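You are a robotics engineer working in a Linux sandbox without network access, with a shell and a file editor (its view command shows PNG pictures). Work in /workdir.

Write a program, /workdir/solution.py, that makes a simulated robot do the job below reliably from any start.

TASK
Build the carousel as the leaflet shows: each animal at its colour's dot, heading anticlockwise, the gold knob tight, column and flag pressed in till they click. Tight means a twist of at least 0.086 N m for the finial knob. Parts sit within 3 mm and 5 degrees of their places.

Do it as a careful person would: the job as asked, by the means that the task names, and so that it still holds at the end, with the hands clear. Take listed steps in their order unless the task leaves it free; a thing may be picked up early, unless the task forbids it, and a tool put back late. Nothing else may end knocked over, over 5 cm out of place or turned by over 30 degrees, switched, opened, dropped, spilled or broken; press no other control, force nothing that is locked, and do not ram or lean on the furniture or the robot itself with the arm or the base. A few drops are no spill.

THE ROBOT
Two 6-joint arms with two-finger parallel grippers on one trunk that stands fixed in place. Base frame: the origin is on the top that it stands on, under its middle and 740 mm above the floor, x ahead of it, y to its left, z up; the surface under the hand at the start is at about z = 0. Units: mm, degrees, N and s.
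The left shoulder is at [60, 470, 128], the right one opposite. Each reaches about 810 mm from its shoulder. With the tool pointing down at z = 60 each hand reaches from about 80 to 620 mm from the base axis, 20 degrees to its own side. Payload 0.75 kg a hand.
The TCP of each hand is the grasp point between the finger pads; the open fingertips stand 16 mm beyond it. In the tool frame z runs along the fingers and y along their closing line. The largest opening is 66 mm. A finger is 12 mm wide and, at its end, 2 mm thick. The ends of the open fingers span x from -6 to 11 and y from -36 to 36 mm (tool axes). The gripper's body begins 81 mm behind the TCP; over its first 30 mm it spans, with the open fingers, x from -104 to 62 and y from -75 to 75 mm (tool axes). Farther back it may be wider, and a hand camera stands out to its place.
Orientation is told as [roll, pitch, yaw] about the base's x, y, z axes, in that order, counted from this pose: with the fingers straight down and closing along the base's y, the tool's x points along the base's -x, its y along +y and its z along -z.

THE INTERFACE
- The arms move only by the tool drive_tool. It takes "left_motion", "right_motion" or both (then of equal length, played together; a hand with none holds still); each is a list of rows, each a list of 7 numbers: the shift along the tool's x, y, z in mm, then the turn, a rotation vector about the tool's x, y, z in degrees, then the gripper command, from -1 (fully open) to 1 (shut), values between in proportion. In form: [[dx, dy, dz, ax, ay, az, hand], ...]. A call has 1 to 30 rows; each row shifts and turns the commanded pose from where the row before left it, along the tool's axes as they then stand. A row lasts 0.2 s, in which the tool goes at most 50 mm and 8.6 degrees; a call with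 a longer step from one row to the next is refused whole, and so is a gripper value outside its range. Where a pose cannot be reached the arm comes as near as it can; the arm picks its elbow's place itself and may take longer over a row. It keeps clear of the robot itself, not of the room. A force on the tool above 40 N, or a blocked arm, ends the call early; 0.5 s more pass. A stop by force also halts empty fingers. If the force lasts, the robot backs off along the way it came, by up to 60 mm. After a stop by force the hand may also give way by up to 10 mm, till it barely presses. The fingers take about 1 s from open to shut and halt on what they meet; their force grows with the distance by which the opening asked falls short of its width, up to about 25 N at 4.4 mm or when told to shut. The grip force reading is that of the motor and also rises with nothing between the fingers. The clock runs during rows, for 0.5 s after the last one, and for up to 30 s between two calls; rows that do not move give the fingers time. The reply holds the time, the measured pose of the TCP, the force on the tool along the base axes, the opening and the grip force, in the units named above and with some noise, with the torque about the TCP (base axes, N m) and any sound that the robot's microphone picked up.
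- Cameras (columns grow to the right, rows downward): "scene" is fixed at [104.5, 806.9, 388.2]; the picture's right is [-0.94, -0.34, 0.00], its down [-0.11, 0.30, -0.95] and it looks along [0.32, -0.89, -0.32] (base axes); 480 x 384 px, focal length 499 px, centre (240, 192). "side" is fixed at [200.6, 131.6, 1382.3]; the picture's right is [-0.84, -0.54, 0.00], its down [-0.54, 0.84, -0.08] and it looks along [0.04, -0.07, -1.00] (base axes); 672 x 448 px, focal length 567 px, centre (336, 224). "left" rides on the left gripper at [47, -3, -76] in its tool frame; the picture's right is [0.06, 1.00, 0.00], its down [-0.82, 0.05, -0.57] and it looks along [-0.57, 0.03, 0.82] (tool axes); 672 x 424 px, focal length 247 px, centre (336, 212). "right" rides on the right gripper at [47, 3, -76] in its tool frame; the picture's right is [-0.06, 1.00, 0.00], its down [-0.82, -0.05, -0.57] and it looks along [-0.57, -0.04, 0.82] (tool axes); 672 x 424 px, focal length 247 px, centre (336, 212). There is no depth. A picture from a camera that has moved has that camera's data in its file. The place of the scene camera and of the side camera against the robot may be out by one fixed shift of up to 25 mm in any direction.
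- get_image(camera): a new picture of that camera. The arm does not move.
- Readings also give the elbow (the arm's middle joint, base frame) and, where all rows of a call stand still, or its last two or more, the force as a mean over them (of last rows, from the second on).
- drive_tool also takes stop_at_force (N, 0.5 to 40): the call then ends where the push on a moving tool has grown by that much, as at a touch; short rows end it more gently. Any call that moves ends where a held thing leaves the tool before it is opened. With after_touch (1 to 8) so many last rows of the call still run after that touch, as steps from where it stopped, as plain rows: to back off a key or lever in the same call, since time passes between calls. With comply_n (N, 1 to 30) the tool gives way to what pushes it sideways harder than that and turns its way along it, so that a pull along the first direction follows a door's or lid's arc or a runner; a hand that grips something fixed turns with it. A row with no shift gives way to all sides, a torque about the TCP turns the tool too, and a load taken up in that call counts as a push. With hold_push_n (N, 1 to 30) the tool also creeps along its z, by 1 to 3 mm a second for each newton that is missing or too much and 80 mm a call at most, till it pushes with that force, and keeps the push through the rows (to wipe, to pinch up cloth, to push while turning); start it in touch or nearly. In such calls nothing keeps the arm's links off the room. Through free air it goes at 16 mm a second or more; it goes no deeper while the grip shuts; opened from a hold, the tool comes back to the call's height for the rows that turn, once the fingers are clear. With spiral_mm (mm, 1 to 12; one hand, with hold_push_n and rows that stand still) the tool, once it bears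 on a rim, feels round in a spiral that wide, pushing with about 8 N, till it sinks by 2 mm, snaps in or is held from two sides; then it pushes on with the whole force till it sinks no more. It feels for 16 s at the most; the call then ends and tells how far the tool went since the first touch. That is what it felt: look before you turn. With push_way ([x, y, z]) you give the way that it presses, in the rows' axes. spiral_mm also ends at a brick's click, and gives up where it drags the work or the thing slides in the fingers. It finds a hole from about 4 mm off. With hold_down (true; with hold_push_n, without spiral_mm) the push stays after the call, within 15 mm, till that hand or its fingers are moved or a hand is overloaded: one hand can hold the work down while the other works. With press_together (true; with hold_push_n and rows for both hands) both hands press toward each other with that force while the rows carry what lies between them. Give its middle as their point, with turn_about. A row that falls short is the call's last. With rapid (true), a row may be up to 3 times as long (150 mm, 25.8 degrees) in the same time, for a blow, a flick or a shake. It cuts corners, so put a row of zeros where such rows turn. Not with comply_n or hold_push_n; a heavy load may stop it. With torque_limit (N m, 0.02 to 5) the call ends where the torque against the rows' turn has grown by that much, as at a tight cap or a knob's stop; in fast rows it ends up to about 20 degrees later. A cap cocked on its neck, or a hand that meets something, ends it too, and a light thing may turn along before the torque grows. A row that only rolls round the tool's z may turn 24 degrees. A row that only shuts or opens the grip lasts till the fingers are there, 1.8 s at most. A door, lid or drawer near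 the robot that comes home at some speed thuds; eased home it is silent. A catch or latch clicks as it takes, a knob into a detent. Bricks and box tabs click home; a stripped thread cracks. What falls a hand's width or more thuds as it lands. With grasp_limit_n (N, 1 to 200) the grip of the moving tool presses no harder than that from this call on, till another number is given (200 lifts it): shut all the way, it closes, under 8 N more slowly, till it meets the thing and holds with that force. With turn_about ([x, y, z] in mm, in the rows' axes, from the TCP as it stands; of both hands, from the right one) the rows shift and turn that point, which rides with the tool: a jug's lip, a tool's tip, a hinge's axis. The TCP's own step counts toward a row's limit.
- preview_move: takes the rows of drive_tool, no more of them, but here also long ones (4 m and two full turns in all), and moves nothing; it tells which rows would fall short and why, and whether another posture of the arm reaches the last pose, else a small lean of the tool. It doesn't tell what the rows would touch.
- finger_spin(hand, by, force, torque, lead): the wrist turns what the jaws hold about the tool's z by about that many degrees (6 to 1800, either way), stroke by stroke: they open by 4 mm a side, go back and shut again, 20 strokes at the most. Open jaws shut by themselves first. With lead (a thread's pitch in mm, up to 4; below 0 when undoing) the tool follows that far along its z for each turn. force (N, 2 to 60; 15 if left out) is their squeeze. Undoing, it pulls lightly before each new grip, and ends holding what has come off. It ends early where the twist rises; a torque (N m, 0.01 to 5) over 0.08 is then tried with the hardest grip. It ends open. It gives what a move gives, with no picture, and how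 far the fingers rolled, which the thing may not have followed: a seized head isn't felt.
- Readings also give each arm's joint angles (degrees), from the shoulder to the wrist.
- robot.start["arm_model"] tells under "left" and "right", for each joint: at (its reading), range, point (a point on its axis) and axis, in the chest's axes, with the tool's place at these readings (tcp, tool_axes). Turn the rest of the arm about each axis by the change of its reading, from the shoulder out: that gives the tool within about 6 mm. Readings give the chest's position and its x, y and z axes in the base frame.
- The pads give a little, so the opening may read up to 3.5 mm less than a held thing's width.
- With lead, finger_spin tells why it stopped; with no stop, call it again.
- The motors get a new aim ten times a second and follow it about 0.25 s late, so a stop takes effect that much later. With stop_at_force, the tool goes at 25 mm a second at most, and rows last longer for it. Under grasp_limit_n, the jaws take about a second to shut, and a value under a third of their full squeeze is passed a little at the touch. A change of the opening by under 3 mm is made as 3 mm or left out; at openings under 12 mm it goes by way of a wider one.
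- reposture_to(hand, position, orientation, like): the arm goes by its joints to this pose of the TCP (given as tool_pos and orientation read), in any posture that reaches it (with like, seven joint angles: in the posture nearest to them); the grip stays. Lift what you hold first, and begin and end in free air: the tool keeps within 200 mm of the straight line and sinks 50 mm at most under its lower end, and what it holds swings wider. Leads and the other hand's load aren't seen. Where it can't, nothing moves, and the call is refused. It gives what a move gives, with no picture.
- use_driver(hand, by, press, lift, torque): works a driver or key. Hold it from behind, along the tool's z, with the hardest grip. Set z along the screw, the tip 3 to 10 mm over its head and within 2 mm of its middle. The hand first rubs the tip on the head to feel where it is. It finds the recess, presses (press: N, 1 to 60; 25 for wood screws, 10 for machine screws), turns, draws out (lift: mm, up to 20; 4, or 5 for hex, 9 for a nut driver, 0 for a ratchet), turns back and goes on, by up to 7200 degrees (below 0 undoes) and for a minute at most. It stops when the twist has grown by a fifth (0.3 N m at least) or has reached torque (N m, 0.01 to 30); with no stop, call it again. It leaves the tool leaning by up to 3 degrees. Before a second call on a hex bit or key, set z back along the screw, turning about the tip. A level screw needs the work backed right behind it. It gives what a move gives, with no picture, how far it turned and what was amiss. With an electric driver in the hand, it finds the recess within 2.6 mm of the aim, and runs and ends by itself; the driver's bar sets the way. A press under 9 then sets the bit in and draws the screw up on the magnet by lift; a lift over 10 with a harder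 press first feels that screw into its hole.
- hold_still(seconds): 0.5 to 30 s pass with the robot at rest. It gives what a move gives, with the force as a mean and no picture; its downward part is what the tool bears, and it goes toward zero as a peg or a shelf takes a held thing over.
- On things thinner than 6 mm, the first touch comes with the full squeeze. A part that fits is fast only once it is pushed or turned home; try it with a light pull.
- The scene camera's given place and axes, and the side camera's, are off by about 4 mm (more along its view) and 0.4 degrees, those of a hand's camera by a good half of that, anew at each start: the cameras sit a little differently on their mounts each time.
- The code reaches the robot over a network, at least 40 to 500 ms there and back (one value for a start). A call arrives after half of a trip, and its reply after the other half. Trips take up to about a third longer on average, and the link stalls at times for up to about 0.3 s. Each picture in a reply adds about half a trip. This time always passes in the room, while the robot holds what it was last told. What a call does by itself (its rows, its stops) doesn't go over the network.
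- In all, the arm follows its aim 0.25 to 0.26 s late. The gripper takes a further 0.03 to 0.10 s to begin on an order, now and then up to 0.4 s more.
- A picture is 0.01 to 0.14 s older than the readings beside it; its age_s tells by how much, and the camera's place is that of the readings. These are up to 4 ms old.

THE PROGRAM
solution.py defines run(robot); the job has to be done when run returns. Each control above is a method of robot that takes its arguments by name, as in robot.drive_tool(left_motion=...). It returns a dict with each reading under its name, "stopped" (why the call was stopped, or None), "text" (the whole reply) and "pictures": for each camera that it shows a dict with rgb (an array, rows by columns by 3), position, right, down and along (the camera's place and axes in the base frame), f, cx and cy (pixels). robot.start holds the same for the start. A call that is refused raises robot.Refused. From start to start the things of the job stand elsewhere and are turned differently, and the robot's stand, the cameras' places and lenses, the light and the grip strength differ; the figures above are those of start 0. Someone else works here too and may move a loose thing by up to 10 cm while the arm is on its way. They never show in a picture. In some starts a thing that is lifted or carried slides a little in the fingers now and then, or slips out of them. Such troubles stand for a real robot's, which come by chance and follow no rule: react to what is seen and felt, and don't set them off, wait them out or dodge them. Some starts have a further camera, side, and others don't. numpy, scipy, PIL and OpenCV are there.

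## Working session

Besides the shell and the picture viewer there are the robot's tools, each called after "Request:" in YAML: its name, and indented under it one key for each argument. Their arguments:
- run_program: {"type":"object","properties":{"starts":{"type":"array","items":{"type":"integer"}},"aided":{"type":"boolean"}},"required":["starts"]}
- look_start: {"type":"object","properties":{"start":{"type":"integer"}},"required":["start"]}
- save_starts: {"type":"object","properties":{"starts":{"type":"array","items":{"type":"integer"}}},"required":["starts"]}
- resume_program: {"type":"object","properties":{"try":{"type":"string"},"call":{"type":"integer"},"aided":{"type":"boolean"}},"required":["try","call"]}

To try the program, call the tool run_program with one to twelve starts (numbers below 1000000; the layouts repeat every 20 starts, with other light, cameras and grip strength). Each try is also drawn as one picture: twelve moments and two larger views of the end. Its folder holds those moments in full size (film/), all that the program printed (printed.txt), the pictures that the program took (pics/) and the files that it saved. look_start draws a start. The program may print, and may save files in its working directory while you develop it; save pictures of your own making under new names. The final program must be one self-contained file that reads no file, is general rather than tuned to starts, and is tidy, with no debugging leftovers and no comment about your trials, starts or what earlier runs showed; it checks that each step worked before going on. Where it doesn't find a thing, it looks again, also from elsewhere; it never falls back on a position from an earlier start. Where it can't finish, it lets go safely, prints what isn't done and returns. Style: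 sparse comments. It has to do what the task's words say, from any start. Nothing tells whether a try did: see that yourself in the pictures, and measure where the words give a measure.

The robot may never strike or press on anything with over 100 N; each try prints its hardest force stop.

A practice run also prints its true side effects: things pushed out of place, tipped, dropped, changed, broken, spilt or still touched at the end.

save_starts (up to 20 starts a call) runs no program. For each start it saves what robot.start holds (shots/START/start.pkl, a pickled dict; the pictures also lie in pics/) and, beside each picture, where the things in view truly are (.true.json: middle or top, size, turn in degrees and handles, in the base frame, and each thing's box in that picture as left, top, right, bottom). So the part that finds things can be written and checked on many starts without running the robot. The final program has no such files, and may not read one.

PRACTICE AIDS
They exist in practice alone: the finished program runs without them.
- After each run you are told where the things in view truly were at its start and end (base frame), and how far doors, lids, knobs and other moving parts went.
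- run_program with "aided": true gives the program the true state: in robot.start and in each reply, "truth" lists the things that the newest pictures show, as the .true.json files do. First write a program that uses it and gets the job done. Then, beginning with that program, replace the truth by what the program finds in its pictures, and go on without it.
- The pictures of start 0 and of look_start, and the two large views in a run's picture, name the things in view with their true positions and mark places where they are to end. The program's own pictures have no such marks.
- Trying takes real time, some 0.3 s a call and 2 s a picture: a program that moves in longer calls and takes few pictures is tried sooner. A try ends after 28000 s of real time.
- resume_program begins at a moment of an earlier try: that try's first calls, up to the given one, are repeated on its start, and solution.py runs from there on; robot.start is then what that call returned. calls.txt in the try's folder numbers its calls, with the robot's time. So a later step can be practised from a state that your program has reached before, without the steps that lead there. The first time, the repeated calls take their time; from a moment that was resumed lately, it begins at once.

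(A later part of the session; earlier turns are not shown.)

```bash
cd /workdir/dev; ls -la; wc -l *.py
```

```text
total 484
drwxr-xr-x 7 agent agent  4096 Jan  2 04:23 .
drwxr-xr-x 7 agent agent  4096 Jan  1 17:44 ..
-rw-r--r-- 1 agent agent  1176 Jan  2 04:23 big.py
-rw-r--r-- 1 agent agent   288 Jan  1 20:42 brief.sh
-rw-r--r-- 1 agent agent  1589 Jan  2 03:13 build.py
-rw-r--r-- 1 agent agent   527 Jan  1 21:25 cl.py
-rw-r--r-- 1 agent agent   469 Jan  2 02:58 cpl.py
-rw-r--r-- 1 agent agent   960 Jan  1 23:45 cy.py
-rw-r--r-- 1 agent agent   860 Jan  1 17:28 d1.py
-rw-r--r-- 1 agent agent   717 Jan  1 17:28 d2.py
-rw-r--r-- 1 agent agent  1191 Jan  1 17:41 d3.py
-rw-r--r-- 1 agent agent  5512 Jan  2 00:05 devlog.py
-rw-r--r-- 1 agent agent   234 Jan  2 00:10 ed.py
-rw-r--r-- 1 agent agent   742 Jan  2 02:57 el.py
-rw-r--r-- 1 agent agent  1074 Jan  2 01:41 ev.py
-rw-r--r-- 1 agent agent  2836 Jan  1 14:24 explore_base.py
-rw-r--r-- 1 agent agent  1112 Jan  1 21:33 fitdbg.py
-rw-r--r-- 1 agent agent   636 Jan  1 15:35 g1.py
-rw-r--r-- 1 agent agent   302 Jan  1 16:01 g2.py
-rw-r--r-- 1 agent agent   438 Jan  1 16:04 g3.py
-rw-r--r-- 1 agent agent   558 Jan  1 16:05 g4.py
-rw-r--r-- 1 agent agent  9176 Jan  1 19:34 geom.py
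-rw-r--r-- 1 agent agent   260 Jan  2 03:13 head.py
-rw-r--r-- 1 agent agent   888 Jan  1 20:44 ins.py
-rw-r--r-- 1 agent agent   739 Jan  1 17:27 k1.py
-rw-r--r-- 1 agent agent   412 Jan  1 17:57 k2.py
-rw-r--r-- 1 agent agent  1042 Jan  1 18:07 k3.py
-rw-r--r-- 1 agent agent   591 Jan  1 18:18 k4.py
-rw-r--r-- 1 agent agent   602 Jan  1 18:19 k5.py
-rw-r--r-- 1 agent agent   970 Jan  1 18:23 k6.py
-rw-r--r-- 1 agent agent   353 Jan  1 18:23 k7.py
-rw-r--r-- 1 agent agent   422 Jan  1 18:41 k8.py
-rw-r--r-- 1 agent agent  1140 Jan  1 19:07 k9.py
-rw-r--r-- 1 agent agent  2138 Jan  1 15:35 kin.py
-rw-r--r-- 1 agent agent  2276 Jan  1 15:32 kin1.py
-rw-r--r-- 1 agent agent   680 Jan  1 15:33 kin2.py
-rw-r--r-- 1 agent agent  9585 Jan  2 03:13 kit.py
-rw-r--r-- 1 agent agent  5844 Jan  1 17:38 kit_v1.py
-rw-r--r-- 1 agent agent   818 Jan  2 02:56 kn.py
-rw-r--r-- 1 agent agent  1229 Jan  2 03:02 lag.py
-rw-r--r-- 1 agent agent   999 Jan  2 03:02 lag2.py
-rw-r--r-- 1 agent agent   121 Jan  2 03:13 main.py
-rw-r--r-- 1 agent agent 10391 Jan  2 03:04 mock.py
-rw-r--r-- 1 agent agent   630 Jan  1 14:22 mont.py
-rw-r--r-- 1 agent agent 18308 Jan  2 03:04 motion.py
-rw-r--r-- 1 agent agent 14118 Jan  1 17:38 motion_v1.py
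-rw-r--r-- 1 agent agent  3792 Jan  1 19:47 off.py
-rw-r--r-- 1 agent agent   881 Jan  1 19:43 ov.py
-rw-r--r-- 1 agent agent  2629 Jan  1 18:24 p1.py
-rw-r--r-- 1 agent agent  2653 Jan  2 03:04 pc.py
-rw-r--r-- 1 agent agent   817 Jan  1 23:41 pg.py
-rw-r--r-- 1 agent agent   663 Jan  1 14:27 pl1.py
-rw-r--r-- 1 agent agent  3159 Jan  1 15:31 pl2.py
-rw-r--r-- 1 agent agent  1662 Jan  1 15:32 pl3.py
-rw-r--r-- 1 agent agent  6998 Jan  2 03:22 plan.py
-rw-r--r-- 1 agent agent  4079 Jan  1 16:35 refine.py
-rw-r--r-- 1 agent agent  1084 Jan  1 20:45 rend.py
-rw-r--r-- 1 agent agent  2197 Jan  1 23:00 sc.py
-rw-r--r-- 1 agent agent  9869 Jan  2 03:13 sight.py
-rw-r--r-- 1 agent agent  4034 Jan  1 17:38 sight_v1.py
-rw-r--r-- 1 agent agent 33082 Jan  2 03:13 task.py
-rw-r--r-- 1 agent agent  1225 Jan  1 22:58 tr2.py
-rw-r--r-- 1 agent agent  1264 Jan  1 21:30 tru.py
drwxr-xr-x 2 agent agent  4096 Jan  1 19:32 v2
drwxr-xr-x 2 agent agent  4096 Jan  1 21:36 v3
drwxr-xr-x 2 agent agent  4096 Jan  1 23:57 v4
drwxr-xr-x 2 agent agent  4096 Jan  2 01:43 v5
drwxr-xr-x 2 agent agent  4096 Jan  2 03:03 v6
-rw-r--r-- 1 agent agent  4037 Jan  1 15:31 vis0.py
-rw-r--r-- 1 agent agent 15469 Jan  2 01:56 world.py
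-rw-r--r-- 1 agent agent 15021 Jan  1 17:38 world_v1.py
-rw-r--r-- 1 agent agent  3056 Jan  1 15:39 x1.py
-rw-r--r-- 1 agent agent  3544 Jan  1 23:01 x10.py
-rw-r--r-- 1 agent agent  1183 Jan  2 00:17 x11.py
-rw-r--r-- 1 agent agent   806 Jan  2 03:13 x12.py
-rw-r--r-- 1 agent agent  3480 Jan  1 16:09 x2.py
-rw-r--r-- 1 agent agent  1346 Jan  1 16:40 x3.py
-rw-r--r-- 1 agent agent   281 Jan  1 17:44 x4.py
-rw-r--r-- 1 agent agent  1077 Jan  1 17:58 x5.py
-rw-r--r-- 1 agent agent  1552 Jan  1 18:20 x6.py
-rw-r--r-- 1 agent agent  1180 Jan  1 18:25 x7.py
-rw-r--r-- 1 agent agent  4580 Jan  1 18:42 x8.py
-rw-r--r-- 1 agent agent   530 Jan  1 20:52 x9.py
-rw-r--r-- 1 agent agent   398 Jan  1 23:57 xm.py
-rw-r--r-- 1 agent agent   702 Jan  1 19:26 z1.py
-rw-r--r-- 1 agent agent  2024 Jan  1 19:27 z2.py
-rw-r--r-- 1 agent agent   687 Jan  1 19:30 z3.py
-rw-r--r-- 1 agent agent   690 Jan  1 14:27 zoom.py
    15 big.py
    18 build.py
     8 cl.py
    10 cpl.py
    15 cy.py
    11 d1.py
    14 d2.py
    22 d3.py
    92 devlog.py
     4 ed.py
    14 el.py
    19 ev.py
    55 explore_base.py
    15 fitdbg.py
    11 g1.py
     8 g2.py
     7 g3.py
    12 g4.py
   253 geom.py
     5 head.py
    16 ins.py
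    13 k1.py
     7 k2.py
    18 k3.py
    13 k4.py
    12 k5.py
    14 k6.py
     9 k7.py
     7 k8.py
    18 k9.py
    45 kin.py
    41 kin1.py
    14 kin2.py
   186 kit.py
   124 kit_v1.py
    17 kn.py
    15 lag.py
    17 lag2.py
     8 main.py
   129 mock.py
    13 mont.py
   401 motion.py
   316 motion_v1.py
    68 off.py
    17 ov.py
    41 p1.py
    36 pc.py
    12 pg.py
    14 pl1.py
    60 pl2.py
    36 pl3.py
   133 plan.py
    64 refine.py
    13 rend.py
    33 sc.py
   207 sight.py
    92 sight_v1.py
   767 task.py
    18 tr2.py
    20 tru.py
    73 vis0.py
   365 world.py
   348 world_v1.py
    51 x1.py
    55 x10.py
    25 x11.py
    19 x12.py
    57 x2.py
    27 x3.py
     9 x4.py
    18 x5.py
    26 x6.py
    21 x7.py
    85 x8.py
    14 x9.py
    10 xm.py
    11 z1.py
    29 z2.py
    13 z3.py
    12 zoom.py
  4960 total
```

```bash
cd /workdir/dev; cat task.py
```

```text
from plan import *


# ---------------------------------------------------------------- finding the parts

SWEEP = ((10, 55, 0, 0), (45, 55, 0, 0), (-25, 60, -60, -50), (25, 70, -80, 40), (-5, 45, 20, -90), (55, 50, -30, 60))


def lose(part):
    part.put(part.T, LYING)
    part.found, part.missed, part.built, part.squared, part.views = False, True, False, False, 0


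def doubt(rig, part):
    """Where a part that can't leave the carousel isn't in its place, the carousel itself has to be found anew."""
    if part.captive:
        rig.plinth.found = False
    else:
        lose(part)


def sweep(rig, hand, parts, centre, fallen=False):
    """Looks at a region from one side after another till each of these parts has shown twice."""
    park(rig.other(hand))
    decoys = []
    for turn, down, x, y in SWEEP:
        unsure = [part for part in parts if not part.found or part.views < 2]
        if not unsure:
            break
        target, focus = centre + [x, y * hand.side, 0], unsure[0] if fallen and unsure[0].found else None
        if focus:
            target = focus.middle
        elif all(part.found for part in unsure):
            target = np.mean([part.T[:3, 3] for part in unsure], 0)
        if not overlook(hand, target, turn, down, 220 if focus else 300, 20):
            continue
        view = rig.view(hand)
        see(rig, view, rig.plinth)
        for part in [part for part in rig.parts if part.found and not part.built]:
            seen = see(rig, view, part)
            part.views += bool(seen)
            if part in unsure and (seen is False or seen is None and part is focus):
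                decoys += [part.middle] * (part is focus)
                lose(part)
        for part in parts:
            if not part.found:
                seek(rig, view, part, centre, fallen, decoys)


def seek(rig, view, part, centre, fallen, decoys):
    rests = [part.kind.standing()] + [part.kind.lying()] * (fallen and bool(part.kind.falls))
    regions = [(way, centre * [1, 1, 0] + 2 * UP, 180) for way in rests]
    if fallen and part.T[2, 3] > 12:
        regions += [(rests[0], part.T[:3, 3], 20)]
    if fallen and norm(rig.plinth.T[:2, 3] - centre[:2]) < 240:
        regions += [(way, rig.plinth.T[:3, 3] + DECK * UP, 75) for way in rests]
    if spot(rig, view, part, regions, FALLEN if fallen else MOVED, decoys=decoys):
        away = np.r_[unit((part.middle - view.node.T[:3, 3]) * [1, 1, fallen]), 0, 0, 0]
        rig.belief.loosen(part, np.outer(away, away) * 7 ** 2)
        part.play, part.views = LYING if fallen else STANDING, 1


def find_carousel(rig):
    """Goes by the plinth, or by the canopy once that hides it."""
    plinth, flat = rig.plinth, spread([40, 40, 0.3], [0.1, 0.1, 20])
    mark = rig.canopy if rig.canopy.built else plinth
    known, above_table = plinth.T, UP * mark.T[2, 3]
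    for y, hand in itertools.product((0, 120, -120), [hand for hand in rig.hands if not hand.held]):
        centre = known[:3, 3] + [0, y, 0] + above_table
        park(rig.other(hand))
        if not overlook(hand, centre, 0, 65 - 20 * (mark is not plinth), 320):
            continue
        view = rig.view(hand)
        if spot(rig, view, mark, [(mark.kind.standing(), centre, 170)], flat, 0.55):
            if mark is plinth:
                rig.votes = np.zeros(4)
                orient(rig, view, plinth)
            else:
                T, seat = mark.T, min(mark.seats, key=lambda seat: abs(yaw_of(inv(mark.T) @ known @ seat)))
                plinth.put(T @ inv(seat), STANDING)
                mark.put(T, SEATED, plinth)
            plinth.play = spread([2.5, 2.5, 0.05], [0.03, 0.03, 2])
            return
    raise Trouble('the plinth is not in sight')


def calibrate(rig, hand):
    """Views of the plinth from all round tell the arm's errors."""
    park(rig.other(hand))
    for turn, down, far in ((0, 65, 290), (45, 50, 280), (-40, 50, 280), (10, 35, 300), (-15, 80, 270)):
        if overlook(hand, rig.plinth.middle, turn, down, far):
            view = rig.view(hand)
            if see(rig, view, rig.plinth):
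                orient(rig, view, rig.plinth)
            else:
                find_carousel(rig)


def survey(rig):
    find_carousel(rig)
    for hand in rig.hands:
        calibrate(rig, hand)
        sweep(rig, hand, [part for part in rig.parts if part.side == hand.side], np.array([300, 270 * hand.side, 0]))
    for hand, y in itertools.product(rig.hands, (130, 380, 270)):
        missing = [part for part in rig.parts if part.views < 2]
        if missing:
            sweep(rig, hand, missing, np.array([280, y * hand.side, 0]))
    if not all(part.found for part in rig.parts):
        raise Trouble('not all parts are in sight')
    clouds = np.vstack([apply(part.T, part.kind.cloud) for part in rig.parts])
    rig.stock, rig.back = clouds[:, :2], max(400, clouds[:, 0].max(), rig.plinth.T[0, 3] + 90) + 15
    rig.floor = TRAY_FLOOR


def recover(rig, part):
    """Finds a part that isn't where it was, and checks on its neighbours."""
    last = part.middle * [1, 1, 0]
    near = [part] + [p for p in rig.parts if p is not part and not p.built and norm(p.middle[:2] - last[:2]) < 200]
    for p in near:
        p.views = min(p.views, 1)
    places = sorted(itertools.product((150, 340), (-420, -210, 0, 210, 420), [0]), key=lambda p: norm(p - last))
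    for centre in [last, last] + places:
        centre = np.clip(centre, [150, -450, 0], [400, 450, 0])
        hand = min(rig.hands, key=lambda hand: norm(hand.chain.shoulder - centre))
        sweep(rig, hand, near, centre, True)
        near = [part]
        if part.found and part.views > 1:
            return
    raise Trouble(f'the {part.name} is not in sight')


# ---------------------------------------------------------------- taking and leaving

def take(rig, hand, part, grip):
    planned, far, wide = part.T, standoff(part.kind, grip), grip.width + TAKING

    def grasp():
        return (part.T if part.kind.period else turned_like(part.T, planned)) @ grip.T

    reach(hand, behind(grasp(), far), wide)
    for back in (far, 20):
        hand.line(behind(grasp(), back), step=8)
        if see(rig, rig.view(hand), part) is False:
            lose(part)
        if not part.found or apart(grasp(), planned @ grip.T, 25, 25) > 1:
            hand.line(behind(hand.T, far + 15 - back))
            raise Trouble(f'the {part.name} is not where it was')
    T = grasp()
    for _ in range(3):
        hand.settle(behind(T, 12), within=0.8, tries=3)
        hand.line(T, step=5)
        hand.settle(T, within=0.8, height=0.8, tries=2)
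        say('   miss', hand.miss(T))
        if norm(hand.miss(T)) < 2.2:
            break
    hand.shut()
    say('   opening', hand.opening)
    if not max(2, grip.width - 5) < hand.opening < grip.width + 3:
        hand.open(wide)
        hand.line(behind(hand.T, far), free=False)
        lose(part)
        raise Trouble(f'the {part.name} is not between the fingers')
    part.home = part.T if part.home is None else part.home
    part.pieces, part.squared, part.balks = part.kind.pieces, False, 0
    part.put(hand.T @ inv(grip.T), GRIPPED, hand.frame, UP * 8)
    hand.held, hand.grip = part, grip
    hand.slack.forget(0.3)


def fetch(rig, hand, part, grip):
    take(rig, hand, part, grip)
    hand.rise(LIFT, 6)
    see(rig, rig.view(hand), part)


def lower(hand, part, goal, height, mouth, step=1.2, point=0.0):
    """Lowers a part in straight steps, steering a point of its axis, to a height over the goal; False if blocked."""
    out = unit((goal[:3, 3] - hand.chain.shoulder) * [1, 1, 0])
    across, calm, pushed, pauses, last = np.cross(UP, out), 2.0, 0.0, 5, None
    while True:
        z, miss = part.T[2, 3], apply(goal, UP * point) - apply(part.T, UP * point)
        over, sideways, down = z - goal[2, 3] - mouth, miss @ across, step
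        say('   . %5.1f r%5.1f t%5.1f F %.1f' % (over, miss @ out, sideways, hand.force[2]))
        if over + mouth < height + 0.4:
            return True
        if over > 1.5:
            calm = np.clip(hand.force[2], calm, 6)
        if hand.force[2] > calm + 3 or pushed > (16 if over > 1.5 else 8):
            return False
        if 0.5 < over < 3 and norm(miss[:2]) > 0.8 and pauses:
            down, pauses = 0.3, pauses - 1
        steer = (out * np.clip(0.3 * miss @ out, -0.45, 0.45)
                 + across * np.clip(0.6 * sideways + 0.5 * (sideways - (last or sideways)), -1.2, 1.2))
        if not hand.drive([pose(steer - UP * down) @ hand.command]):
            return False
        sunk, last = z - part.T[2, 3], sideways
        pushed = 0 if sunk > 0.6 * step else pushed + down - sunk


def release(hand, part):
    hand.bear()
    hand.held = None
    part.put(part.T, LYING)
    hand.open(hand.grip.width + LEAVING)
    hand.slack.forget(0.3)
    hand.line(behind(hand.T, standoff(part.kind, hand.grip)), step=6, free=False)


def set_down(rig, hand, part, goal):
    mouth = 2 if part.kind.stands or tilt_of(goal) > 45 else part.kind.depth + 4
    reach(hand, above(goal, mouth + 23) @ inv(part.local))
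    rig.belief.loosen(part, 0.3 * part.play)
    watch(rig, part, [hand])
    goal = goal if part.kind.period else turned_like(goal, part.T)
    hand.line(above(goal, mouth + 7) @ inv(part.local), step=4)
    lower(hand, part, goal, -5, mouth, step=1.5)
    release(hand, part)
    part.put(pose([*(part.T - goal)[:2, 3], 0]) @ goal, LYING if tilt_of(goal) > 45 else STANDING)
    part.views = 2
    if see(rig, rig.view(hand), part) is False:
        lose(part)


# ---------------------------------------------------------------- mounting

LIGHT, FIRM = 6, 34
THREAD, DRAG = 6.0, 1.0


def vantage(rig, hand, part, goal):
    """Takes the other hand to where its camera tells most about the held part's foot over its goal."""
    other, kind, rng, space = rig.other(hand), part.kind, rig.rng, Space(rig.other(hand))
    seated, foot = goal @ inv(part.local), part.T[:3, 3]
    skin = box_points(hand_boxes(hand.opening + LEAVING), 25)
    stations = [seated, behind(seated, standoff(kind, hand.grip))]
    space.add_partner([apply(T, skin) for T in stations] + [apply(part.T, kind.cloud)])
    known = np.linalg.inv(rig.belief.doubt(part, rig.plinth) + spread(0.3, 0.3))
    target, options = foot - UP * 0.3 * (foot[2] - DECK), []
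    for way in rng.uniform([-80, 12, 110, -15, -130], [80, 55, 250, 20, 130], (2500, 5)):
        T = aim(other, target, bearing(other, target) + way[0], *way[1:])
        if other.room(T) > 4 and space.gap(T, WIDEST) > 14:
            view, blur = Prospect(rig.lens[other.name], T @ other.camera.local), 0
            for thing, least in ((part, spread(30, 30)), (part.landmarks[-1], spread(3, 1))):
                others = rig.screens(thing, other) + [(other.boxes(WIDEST), T)]
                blur = blur + np.linalg.inv(foresee(view, thing, others, foot) + np.linalg.inv(least))
            left = np.diag(np.linalg.inv(known + np.linalg.inv(blur))) @ [1, 1, 0.3, 400, 400, 200]
            options.append((left * (1 + abs(way[4]) / 600), T))
            if len(options) == 70:
                break
    return any(other.travel(T, WIDEST, 12) for _, T in sorted(options, key=lambda option: option[0])[:6])


def watch(rig, part, hands):
    """Brings the estimates up to date; tells whether the carousel showed, and for each hand whether the part did."""
    views = [rig.view(hand) for hand in hands]

    def shows(thing, carriers=()):
        return [see(rig, view, thing, carriers, views) for view in views]

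    base = any(shows(rig.plinth))
    marks = [any(shows(mark, [] if base else [rig.plinth])) for mark in part.landmarks[1:] if mark.built]
    seen = shows(part)
    if hands[-1].held is part and not any(seen):
        seen[-1] = see_slid(rig, views[-1], part)
    return base or any(marks), seen


def confirm(rig, part, hands):
    steady, seen = watch(rig, part, hands)
    if not steady:
        rig.plinth.found = False
        raise Trouble('the carousel is not where it was')
    return seen


def aimed(rig, part, seat):
    """The seat in the base frame; where any turn will do, with the part's present one."""
    goal = rig.plinth.T @ seat
    return turned_like(goal, part.T) if part.spins else goal


def misfit(rig, part, seat):
    """How far the part's foot is beside and over its seat, and by how many degrees it is askew."""
    d = between(aimed(rig, part, seat), part.T)
    say('   misfit', d[:3], np.degrees(d[3:]))
    return norm(d[:2]), d[2], np.degrees(norm(d[3:]))


def square_up(rig, hand, column):
    """Holds the column aslant before the other hand's camera, to find how its peg is turned."""
    other, marks = rig.other(hand), []
    park(other)
    foot, space = np.array([290, 50 * hand.side, 190]), Space(hand)
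    slant = rz(bearing(other, foot)) @ rot([0, np.radians(45), 0])
    poses = [pose(foot, slant @ rz(spin)) @ inv(column.local) for spin in range(0, 360, 15)]
    poses = [T for T in poses if hand.room(T) > 5 and space.gap(T, hand.opening) > 12]
    if not poses or not hand.travel(min(poses, key=lambda T: norm(hand.joints_for(T) - hand.q))):
        raise Trouble('no way to show the column')
    see(rig, rig.view(hand), column)
    for turn in (-25, 25, 0, -40, 40):
        if len(marks) < 3 and overlook(other, apply(column.T, UP * PEG), turn, 10, 140):
            view = rig.view(other)
            if see(rig, view, column):
                nominal = turned_like(column.T, hand.T @ inv(hand.grip.T))
                marks.append(peg_marks(view, nominal))
                view.log['nominal'] = nominal  # dbg
                say('   peg', turn, PEG_TURNS[marks[-1].argmax()], '%.2f %.2f' % (marks[-1].max(), marks[-1].min()))
    if not marks or np.max(marks) < 0.4:
        raise Trouble('the peg of the column does not show')
    column.local = inv(hand.T) @ turned_like(column.T, nominal @ pose(R=rz(PEG_TURNS[np.sum(marks, 0).argmax()])))
    column.squared = True


def align(rig, hand, part, seat, hands):
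    """Brings the part upright over the mouth of its seat, coming from above."""
    depth, rise, shown = part.kind.depth, part.kind.rise, False
    for shares in ((0.6, 0.35), (0.8, 0.4), (0.8, 0.4)):
        for share in shares:
            hand.line(above(aimed(rig, part, seat), depth + share * rise) @ inv(part.local), step=4)
            seen = confirm(rig, part, hands)
            shown |= any(seen) and seen[0] is not False
            beside, _, askew = misfit(rig, part, seat)
            if askew > 15 or beside > 20:
                raise Trouble(f'the {part.name} is not held as it seemed')
        if askew < 1.3 and beside < 3:
            break
    if not shown:
        raise Trouble(f'the {part.name} does not show over its place')
    if askew > 2.5:
        raise Trouble(f'the {part.name} cannot be held upright')
    if Space(hand, [part], alone=True).gap(aimed(rig, part, seat) @ inv(part.local), hand.opening) < 0:
        raise Trouble(f'the hand has no room to put the {part.name} in')
< truncated lines 333-397 >
...steps):
            work_in(hand, part, goal, 5.0 if part.clicks else 2.5, *steps)
        checkpoint(rig, 'in ' + part.name)
        if rig.clicks == clicks:
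            press(rig, hand, part, goal, FIRM if part.clicks else LIGHT)
        part.fast |= part.clicks and rig.clicks > clicks
        if not (part.clicks and part.fast):
            check_depth(rig, hand, part, seat, hands)
    except Trouble:
        if hand.held:
            part.squared, part.balks = False, part.balks + 1
            withdraw(rig, hand, part, seat)
        raise
    release(hand, part)
    count_in(rig, part, seat)
    if not (any(watch(rig, part, hands)[1]) and is_seated(rig, part, seat) or part.clicks and part.fast):
        lose(part)
        raise Trouble(f'the {part.name} does not sit in its place')
    if kind is CANOPY:
        part.fast = is_true(rig, part)


def check_depth(rig, hand, part, seat, hands):
    hand.bear()
    rig.belief.loosen(part, part.play)
    rig.belief.loosen(rig.plinth, 0.2 * rig.plinth.play)
    watch(rig, part, hands)
    beside, over, askew = misfit(rig, part, seat)
    if beside > 5 or over > 3.5 or askew > 8:
        raise Trouble(f'the {part.name} does not go home')


def count_in(rig, part, seat):
    play = SEATED * (0.1 if part.clicks and part.fast else 1) + spread(0, [0, 0, 2.5 * (part.kind is CANOPY)])
    part.put(aimed(rig, part, seat), play, rig.plinth)
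    part.built = bool(norm((seat - part.seats[0])[:2, 3]) < 5)
    part.seat = seat if part.built else None


def is_seated(rig, part, seat):
    beside, over, askew = misfit(rig, part, seat)
    if part.kind is KNOB:
        over -= np.clip(over, -THREAD, 0)
    return np.hypot(beside, over) < 2.8 and askew < (7.5 if part.kind is CANOPY else 4.5)


def skew_of(canopy):
    """The canopy has play to turn in, and the poles lean as it does."""
    say('   canopy turned %.1f' % wrap(yaw_of(inv(canopy.seat) @ canopy.local), 90))
    return wrap(yaw_of(inv(canopy.seat) @ canopy.local), 90)


def is_true(rig, canopy):
    return abs(skew_of(canopy)) < 3.6 if rig.knob.fast else abs(skew_of(canopy) - DRAG) < 2.2


def press_home(rig, part):
    """Takes a part that is in its seat but hasn't clicked, and presses it again."""
    _, hand, grip, _ = Planner(rig, part).moves([part.T], [(0, part.T)], True)[0]
    if not hand:
        raise Trouble(f'neither hand can press the {part.name}')
    clicks, goal = rig.clicks, part.T
    take(rig, hand, part, grip)
    try:
        press(rig, hand, part, turned_like(goal, part.T), FIRM)
    finally:
        part.fast = rig.clicks > clicks
        release(hand, part)
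        count_in(rig, part, part.seat)
    if not part.fast:
        raise Trouble(f'the {part.name} does not click')


# ---------------------------------------------------------------- screwing

PITCH, STROKE, TIGHT = 2.0, 270.0, 0.16
NECK, BASE, HUB = 17.0, 7.0, 33.0


class Spinner:
    """A hand that stands as upright as it can over a round part, to grip it with the fingertips that far up."""
    PAD = 13.0

    def __init__(self, rig, part, tips, roll):
        self.rig, self.part, self.tips, self.roll = rig, part, tips, roll
        self.clear = tips + 10
        hands = sorted(rig.hands, key=lambda hand: norm(hand.chain.shoulder - part.middle))
        for self.lean, self.hand in itertools.product(range(16), hands):
            if self.hand.room(self.perch(tips)) > 16 - self.lean / 3 and self.hand.room(self.perch(self.clear)) > 4:
                break
        else:
            raise Trouble(f'neither hand can stand over the {part.name}')
        say('stance', part.name, self.hand.name, self.lean)
        reach(self.hand, behind(self.perch(tips, 10), 35), 46)
        self.look()
        self.hand.line(self.perch(self.clear), step=6)

    def perch(self, tips, lean=0):
        point = apply(self.part.T, UP * (tips + 16 - self.PAD))
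        T = leaning(point, bearing(self.hand, point), self.lean + lean)
        return behind(T, self.PAD) @ pose(R=rz(self.roll))

    def look(self):
        return any(confirm(self.rig, self.rig.knob, [self.hand]))

    def grip(self, force):
        """Shuts the fingers on the part, and tells how wide it is there."""
        hand = self.hand
        hand.roll(self.roll - np.degrees(hand.q[5]), 8)
        self.look()
        for _ in range(3):
            hand.line(self.perch(self.tips + 7), step=4)
            lower(hand, hand, self.perch(self.tips), 0.5, 0, point=self.PAD)
            hand.bear()
            if abs(hand.miss(self.perch(self.tips))[2]) < 3.5:
                break
        hand.shut(force)
        say('   opening', hand.opening, 'z %.1f' % (hand.T[2, 3] - self.perch(self.tips)[2, 3]))
        return hand.opening

    def let_go(self):
        self.hand.bear()
        self.hand.open(46)
        self.hand.line(self.perch(self.clear) @ pose(R=rz(np.degrees(self.hand.q[5]) - self.roll)), step=4)
        self.rig.belief.loosen(self.rig.plinth, 0.3 * self.rig.plinth.play)


def slacken(rig, knob):
    spinner = Spinner(rig, knob, NECK, 45.0)
    try:
        spinner.grip(200)
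        spinner.hand.roll(-90, 5, PITCH)
    finally:
        knob.fast = False
        spinner.let_go()
    rig.belief.loosen(rig.canopy, rig.canopy.play)
    spinner.look()


def true_up(rig, canopy):
    """Turns the canopy to a little past its place, as the knob will drag it back."""
    if rig.knob.fast:
        slacken(rig, rig.knob)
    spinner = Spinner(rig, canopy, HUB, 0.0)
    try:
        if abs(spinner.grip(16) - 32.5) > 3.5:
            raise Trouble('the canopy is not between the fingers')
        spinner.hand.roll(1.2 * (skew_of(canopy) - DRAG), 1.5, rest=2, torque_limit=0.2)
    finally:
        spinner.let_go()
    rig.belief.loosen(canopy, canopy.play)
    spinner.look()
    truth(rig, 'canopy'); truth(rig, 'plinth')  # dbg
    canopy.fast = is_true(rig, canopy)
    if not canopy.fast:
        raise Trouble('the canopy is still turned')


def twist_up(hand):
    """Turns on slowly with the hardest grip, and tells the twist that the knob bears.

    The readings are noisy and have the wrist's friction in them, so tight is set well above what the task asks.
    """
    twists = []
    for _ in range(7):
        hand.roll(1.5, 1.5, rest=2, grasp_limit_n=200)
        twists.append(hand.twist)
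        say('   nudge %.1f twist %.2f' % (np.degrees(hand.q[5]), hand.twist), hand.force, hand.opening)
        if len(twists) > 3 and not 0.08 < np.mean(twists[-4:]) < TIGHT:
            break
    return np.mean(twists[-4:])


def stroke(hand):
    """Turns the gripped knob as far as the wrist, the grip or the thread goes, and tells the twist at the end."""
    hand.bear(3)
    for _ in range(16):
        left = STROKE / 2 - np.degrees(hand.q[5])
        if left < 3 or hand.opening < 17:
            break
        free = hand.roll(min(left, 30), 5, PITCH, torque_limit=0.1, grasp_limit_n=16)
        say('   roll', free, '%.0f twist %.2f z %.1f' % (np.degrees(hand.q[5]), hand.twist, hand.T[2, 3]), hand.force, hand.opening)
        if not free or hand.twist > 0.11:
            twist = twist_up(hand)
            if twist > 0.08:
                return twist
    return 0.0


def tighten(rig, knob):
    """Runs the knob down by its neck, well clear of the canopy, and takes it by its base where that grip slips."""
    spinner, jams, misses = Spinner(rig, knob, NECK, -STROKE / 2), 0, 0
    for _ in range(12):
        try:
            gripped = 17 < spinner.grip(16) < 33
            twist = stroke(spinner.hand) if gripped else 0.0
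            turned = np.degrees(spinner.hand.q[5]) + STROKE / 2
        finally:
            spinner.let_go()
        over = misfit(rig, knob, knob.seat)[1] - PITCH * turned / 360
        knob.put(above(aimed(rig, knob, knob.seat), np.clip(over, -THREAD, 0)), SEATED, rig.plinth)
        if spinner.look() and turned > 90:
            knob.captive = rig.canopy.captive = True
        truth(rig, 'knob'); truth(rig, 'plinth'); truth(rig, 'canopy')  # dbg
        down = misfit(rig, knob, knob.seat)[1] < 2.5 - THREAD
        jams, misses = jams + (twist >= TIGHT), (misses + 1) * (not gripped)
        knob.fast = twist >= TIGHT and (down or jams > 2)
        if knob.fast:
            return
        if misses > 2:
            doubt(rig, knob)
            raise Trouble('the knob is not between the fingers')
        spinner.tips = BASE if misses or down and (twist or over < -THREAD - 1) else NECK
    raise Trouble('the knob does not get tight')


# ---------------------------------------------------------------- the job

class Part(Thing):
    """It goes to any turn of its seat that looks the same; bite is the depth that tells that it has entered."""

    def __init__(self, rig, name, kind, side, seat, landmarks=(), period=None, clicks=False, bite=4.5):
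        super().__init__(rig.belief, name, kind)
        self.period = kind.period if period is None else period
        self.side, self.clicks, self.bite, self.fast = side, clicks, bite, not clicks and kind is not KNOB
        self.seats = [seat @ pose(R=rz(yaw)) for yaw in range(0, 360, self.period or 15)]
        self.landmarks, self.views = [rig.plinth, *landmarks], 0
        self.seat, self.home, self.squared, self.captive, self.balks = None, None, False, False, 0
        rig.things.append(self)
        rig.parts.append(self)

    @property
    def spins(self):
        """Its turn doesn't matter, or isn't known."""
        return not self.period or self.kind is COLUMN and not self.squared

    @property
    def done(self):
        return self.built and self.fast


def lay_out(rig):
    """The parts in the leaflet's order."""
    rig.plinth = Thing(rig.belief, 'plinth', PLINTH)
    rig.plinth.local, rig.plinth.built = pose([290, 20, 0]), True
    rig.things.append(rig.plinth)
    shoulder = DECK - PEG + SHOULDER
    column = Part(rig, 'column', COLUMN, -1, pose(UP * (DECK - PEG)), period=90, clicks=True)
    for k, (name, kind) in enumerate(ANIMALS.items()):
        Part(rig, name, kind, 1, pose([*polar(55, 90 * k), DECK - kind.depth], rz(90 * k + 90)))
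    for k in range(4):
        Part(rig, 'pole', POLE, 1, pose([*polar(75, 90 * k + 45), DECK - POLE.depth]))
    canopy = rig.canopy = Part(rig, 'canopy', CANOPY, -1, pose(UP * shoulder), [column])
    knob = rig.knob = Part(rig, 'knob', KNOB, -1, pose(UP * (shoulder + HUB_TOP + THREAD)), [column, canopy], bite=4.0)
    Part(rig, 'flag', FLAG, -1, pose(UP * (shoulder + HUB_TOP + KNOB_TOP - FLAG.depth)), [canopy, knob],
         period=0, clicks=True, bite=3.5)


def in_order(rig):
    """Within a step of the leaflet, the place farthest from the left arm comes first."""
    def near(seats):
        return -norm((rig.plinth.T @ seats[0])[:3, 3] - rig.left.chain.shoulder)

    animals = sorted(rig.parts[1:5], key=lambda animal: near(animal.seats))
    poles = sorted(rig.parts[5:9], key=lambda pole: norm(pole.middle - rig.right.chain.shoulder))
    for pole, seats in zip(poles, sorted([pole.seats for pole in poles], key=near)):
        pole.seats = seats
    return rig.parts[:1] + animals + poles + rig.parts[9:]


def advance(rig, part):
    """Does the next thing that the part needs."""
    if not rig.plinth.found:
        return find_carousel(rig)
    if not part.found:
        return recover(rig, part)
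    if part.built:
        return {CANOPY: true_up, KNOB: tighten}.get(part.kind, press_home)(rig, part)
    held = any(hand.held is part for hand in rig.hands)
    if not held and part.seat is not None and is_seated(rig, part, part.seat):
        return count_in(rig, part, part.seat)
    seats = [rig.plinth.T @ seat for seat in part.seats]
    if part.spins:
        seats = [seats[0] @ pose(R=rz(yaw)) for yaw in range(0, 360, 15)]
    regrip = held and part.balks > 2
    part.balks *= not regrip
    hand, grip, goal, final = Planner(rig, part).next_move(None if held else part.T, seats, regrip)
    say('plan', part.name, hand.name, 'held' if held else 'fetch', final, goal[:3, 3], 'lean %.0f' % (180 - tilt_of(goal @ grip.T)), 't=%.0f' % rig.time)
    if not held:
        fetch(rig, hand, part, grip)
    elif final:
        mount(rig, hand, part, goal)
    else:
        set_down(rig, hand, part, goal)


def attempt(step, *arguments):
    """Tells whether a step went through."""
    try:
        step(*arguments)
    except Exception as trouble:
        print('trouble:', trouble)
        say('TROUBLE', trouble if isinstance(trouble, Trouble) else 'CRASH ' + __import__('traceback').format_exc())
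        return False
    return True


def build(rig, parts):
    """Goes through the parts in turn; False where one can't be got into its place."""
    for part in parts:
        troubles = 0
        for _ in range(70):
            if part.done or troubles > 17:
                break
            troubles += not attempt(advance, rig, part)
        if not part.built:
            return False
        checkpoint(rig, 'done ' + part.name)
    return True


def inspect(rig, parts):
    """Looks at the carousel from four sides; a part that isn't in its seat counts as lost."""
    shown = {part: [] for part in parts if part.built}
    for hand in rig.hands:
        park(rig.other(hand))
        for turn in (-30, 30):
            if overlook(hand, rig.plinth.T[:3, 3] + 90 * UP, turn, 30, 250):
                view = rig.view(hand)
                if not see(rig, view, rig.plinth):
                    find_carousel(rig)
                    continue
                for part, record in shown.items():
                    record.append(see(rig, view, part))
    for part, record in shown.items():
        say('inspect', part.name, record)
        if not is_seated(rig, part, part.seat) if any(record) else record.count(False) > 2:
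            doubt(rig, part)
        if part.kind is CANOPY and part.built:
            part.fast = is_true(rig, part)


def put_aside(rig, hand):
    part = hand.held
    planner = Planner(rig, part)
    goal = planner.moves([None], [(0, rest) for rest in planner.rests(True)], False)[0][3]
    if goal is None or not attempt(set_down, rig, hand, part, goal) and hand.held:
        lower(hand, part, above(part.T, -part.T[2, 3] - 10), 0, 0, step=3)
        release(hand, part)


def assemble(rig):
    if not any(attempt(survey, rig) for _ in range(3)):
        return
    checkpoint(rig, 'survey')
    parts = in_order(rig)
    if build(rig, parts[:9]):
        attempt(inspect, rig, parts[1:9])
        if build(rig, parts[1:11]):
            attempt(inspect, rig, parts[9:11])
            build(rig, parts[9:])


def finish_up(rig):
    for hand in rig.hands:
        if hand.held:
            attempt(put_aside, rig, hand)
    for hand in rig.hands:
        any(attempt(park, hand) for _ in range(3))
    undone = [part.name + (' (in place, but not fast)' if part.built else '') for part in rig.parts if not part.done]
    print('not done: ' + ', '.join(undone) if undone else 'the carousel is built')
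```

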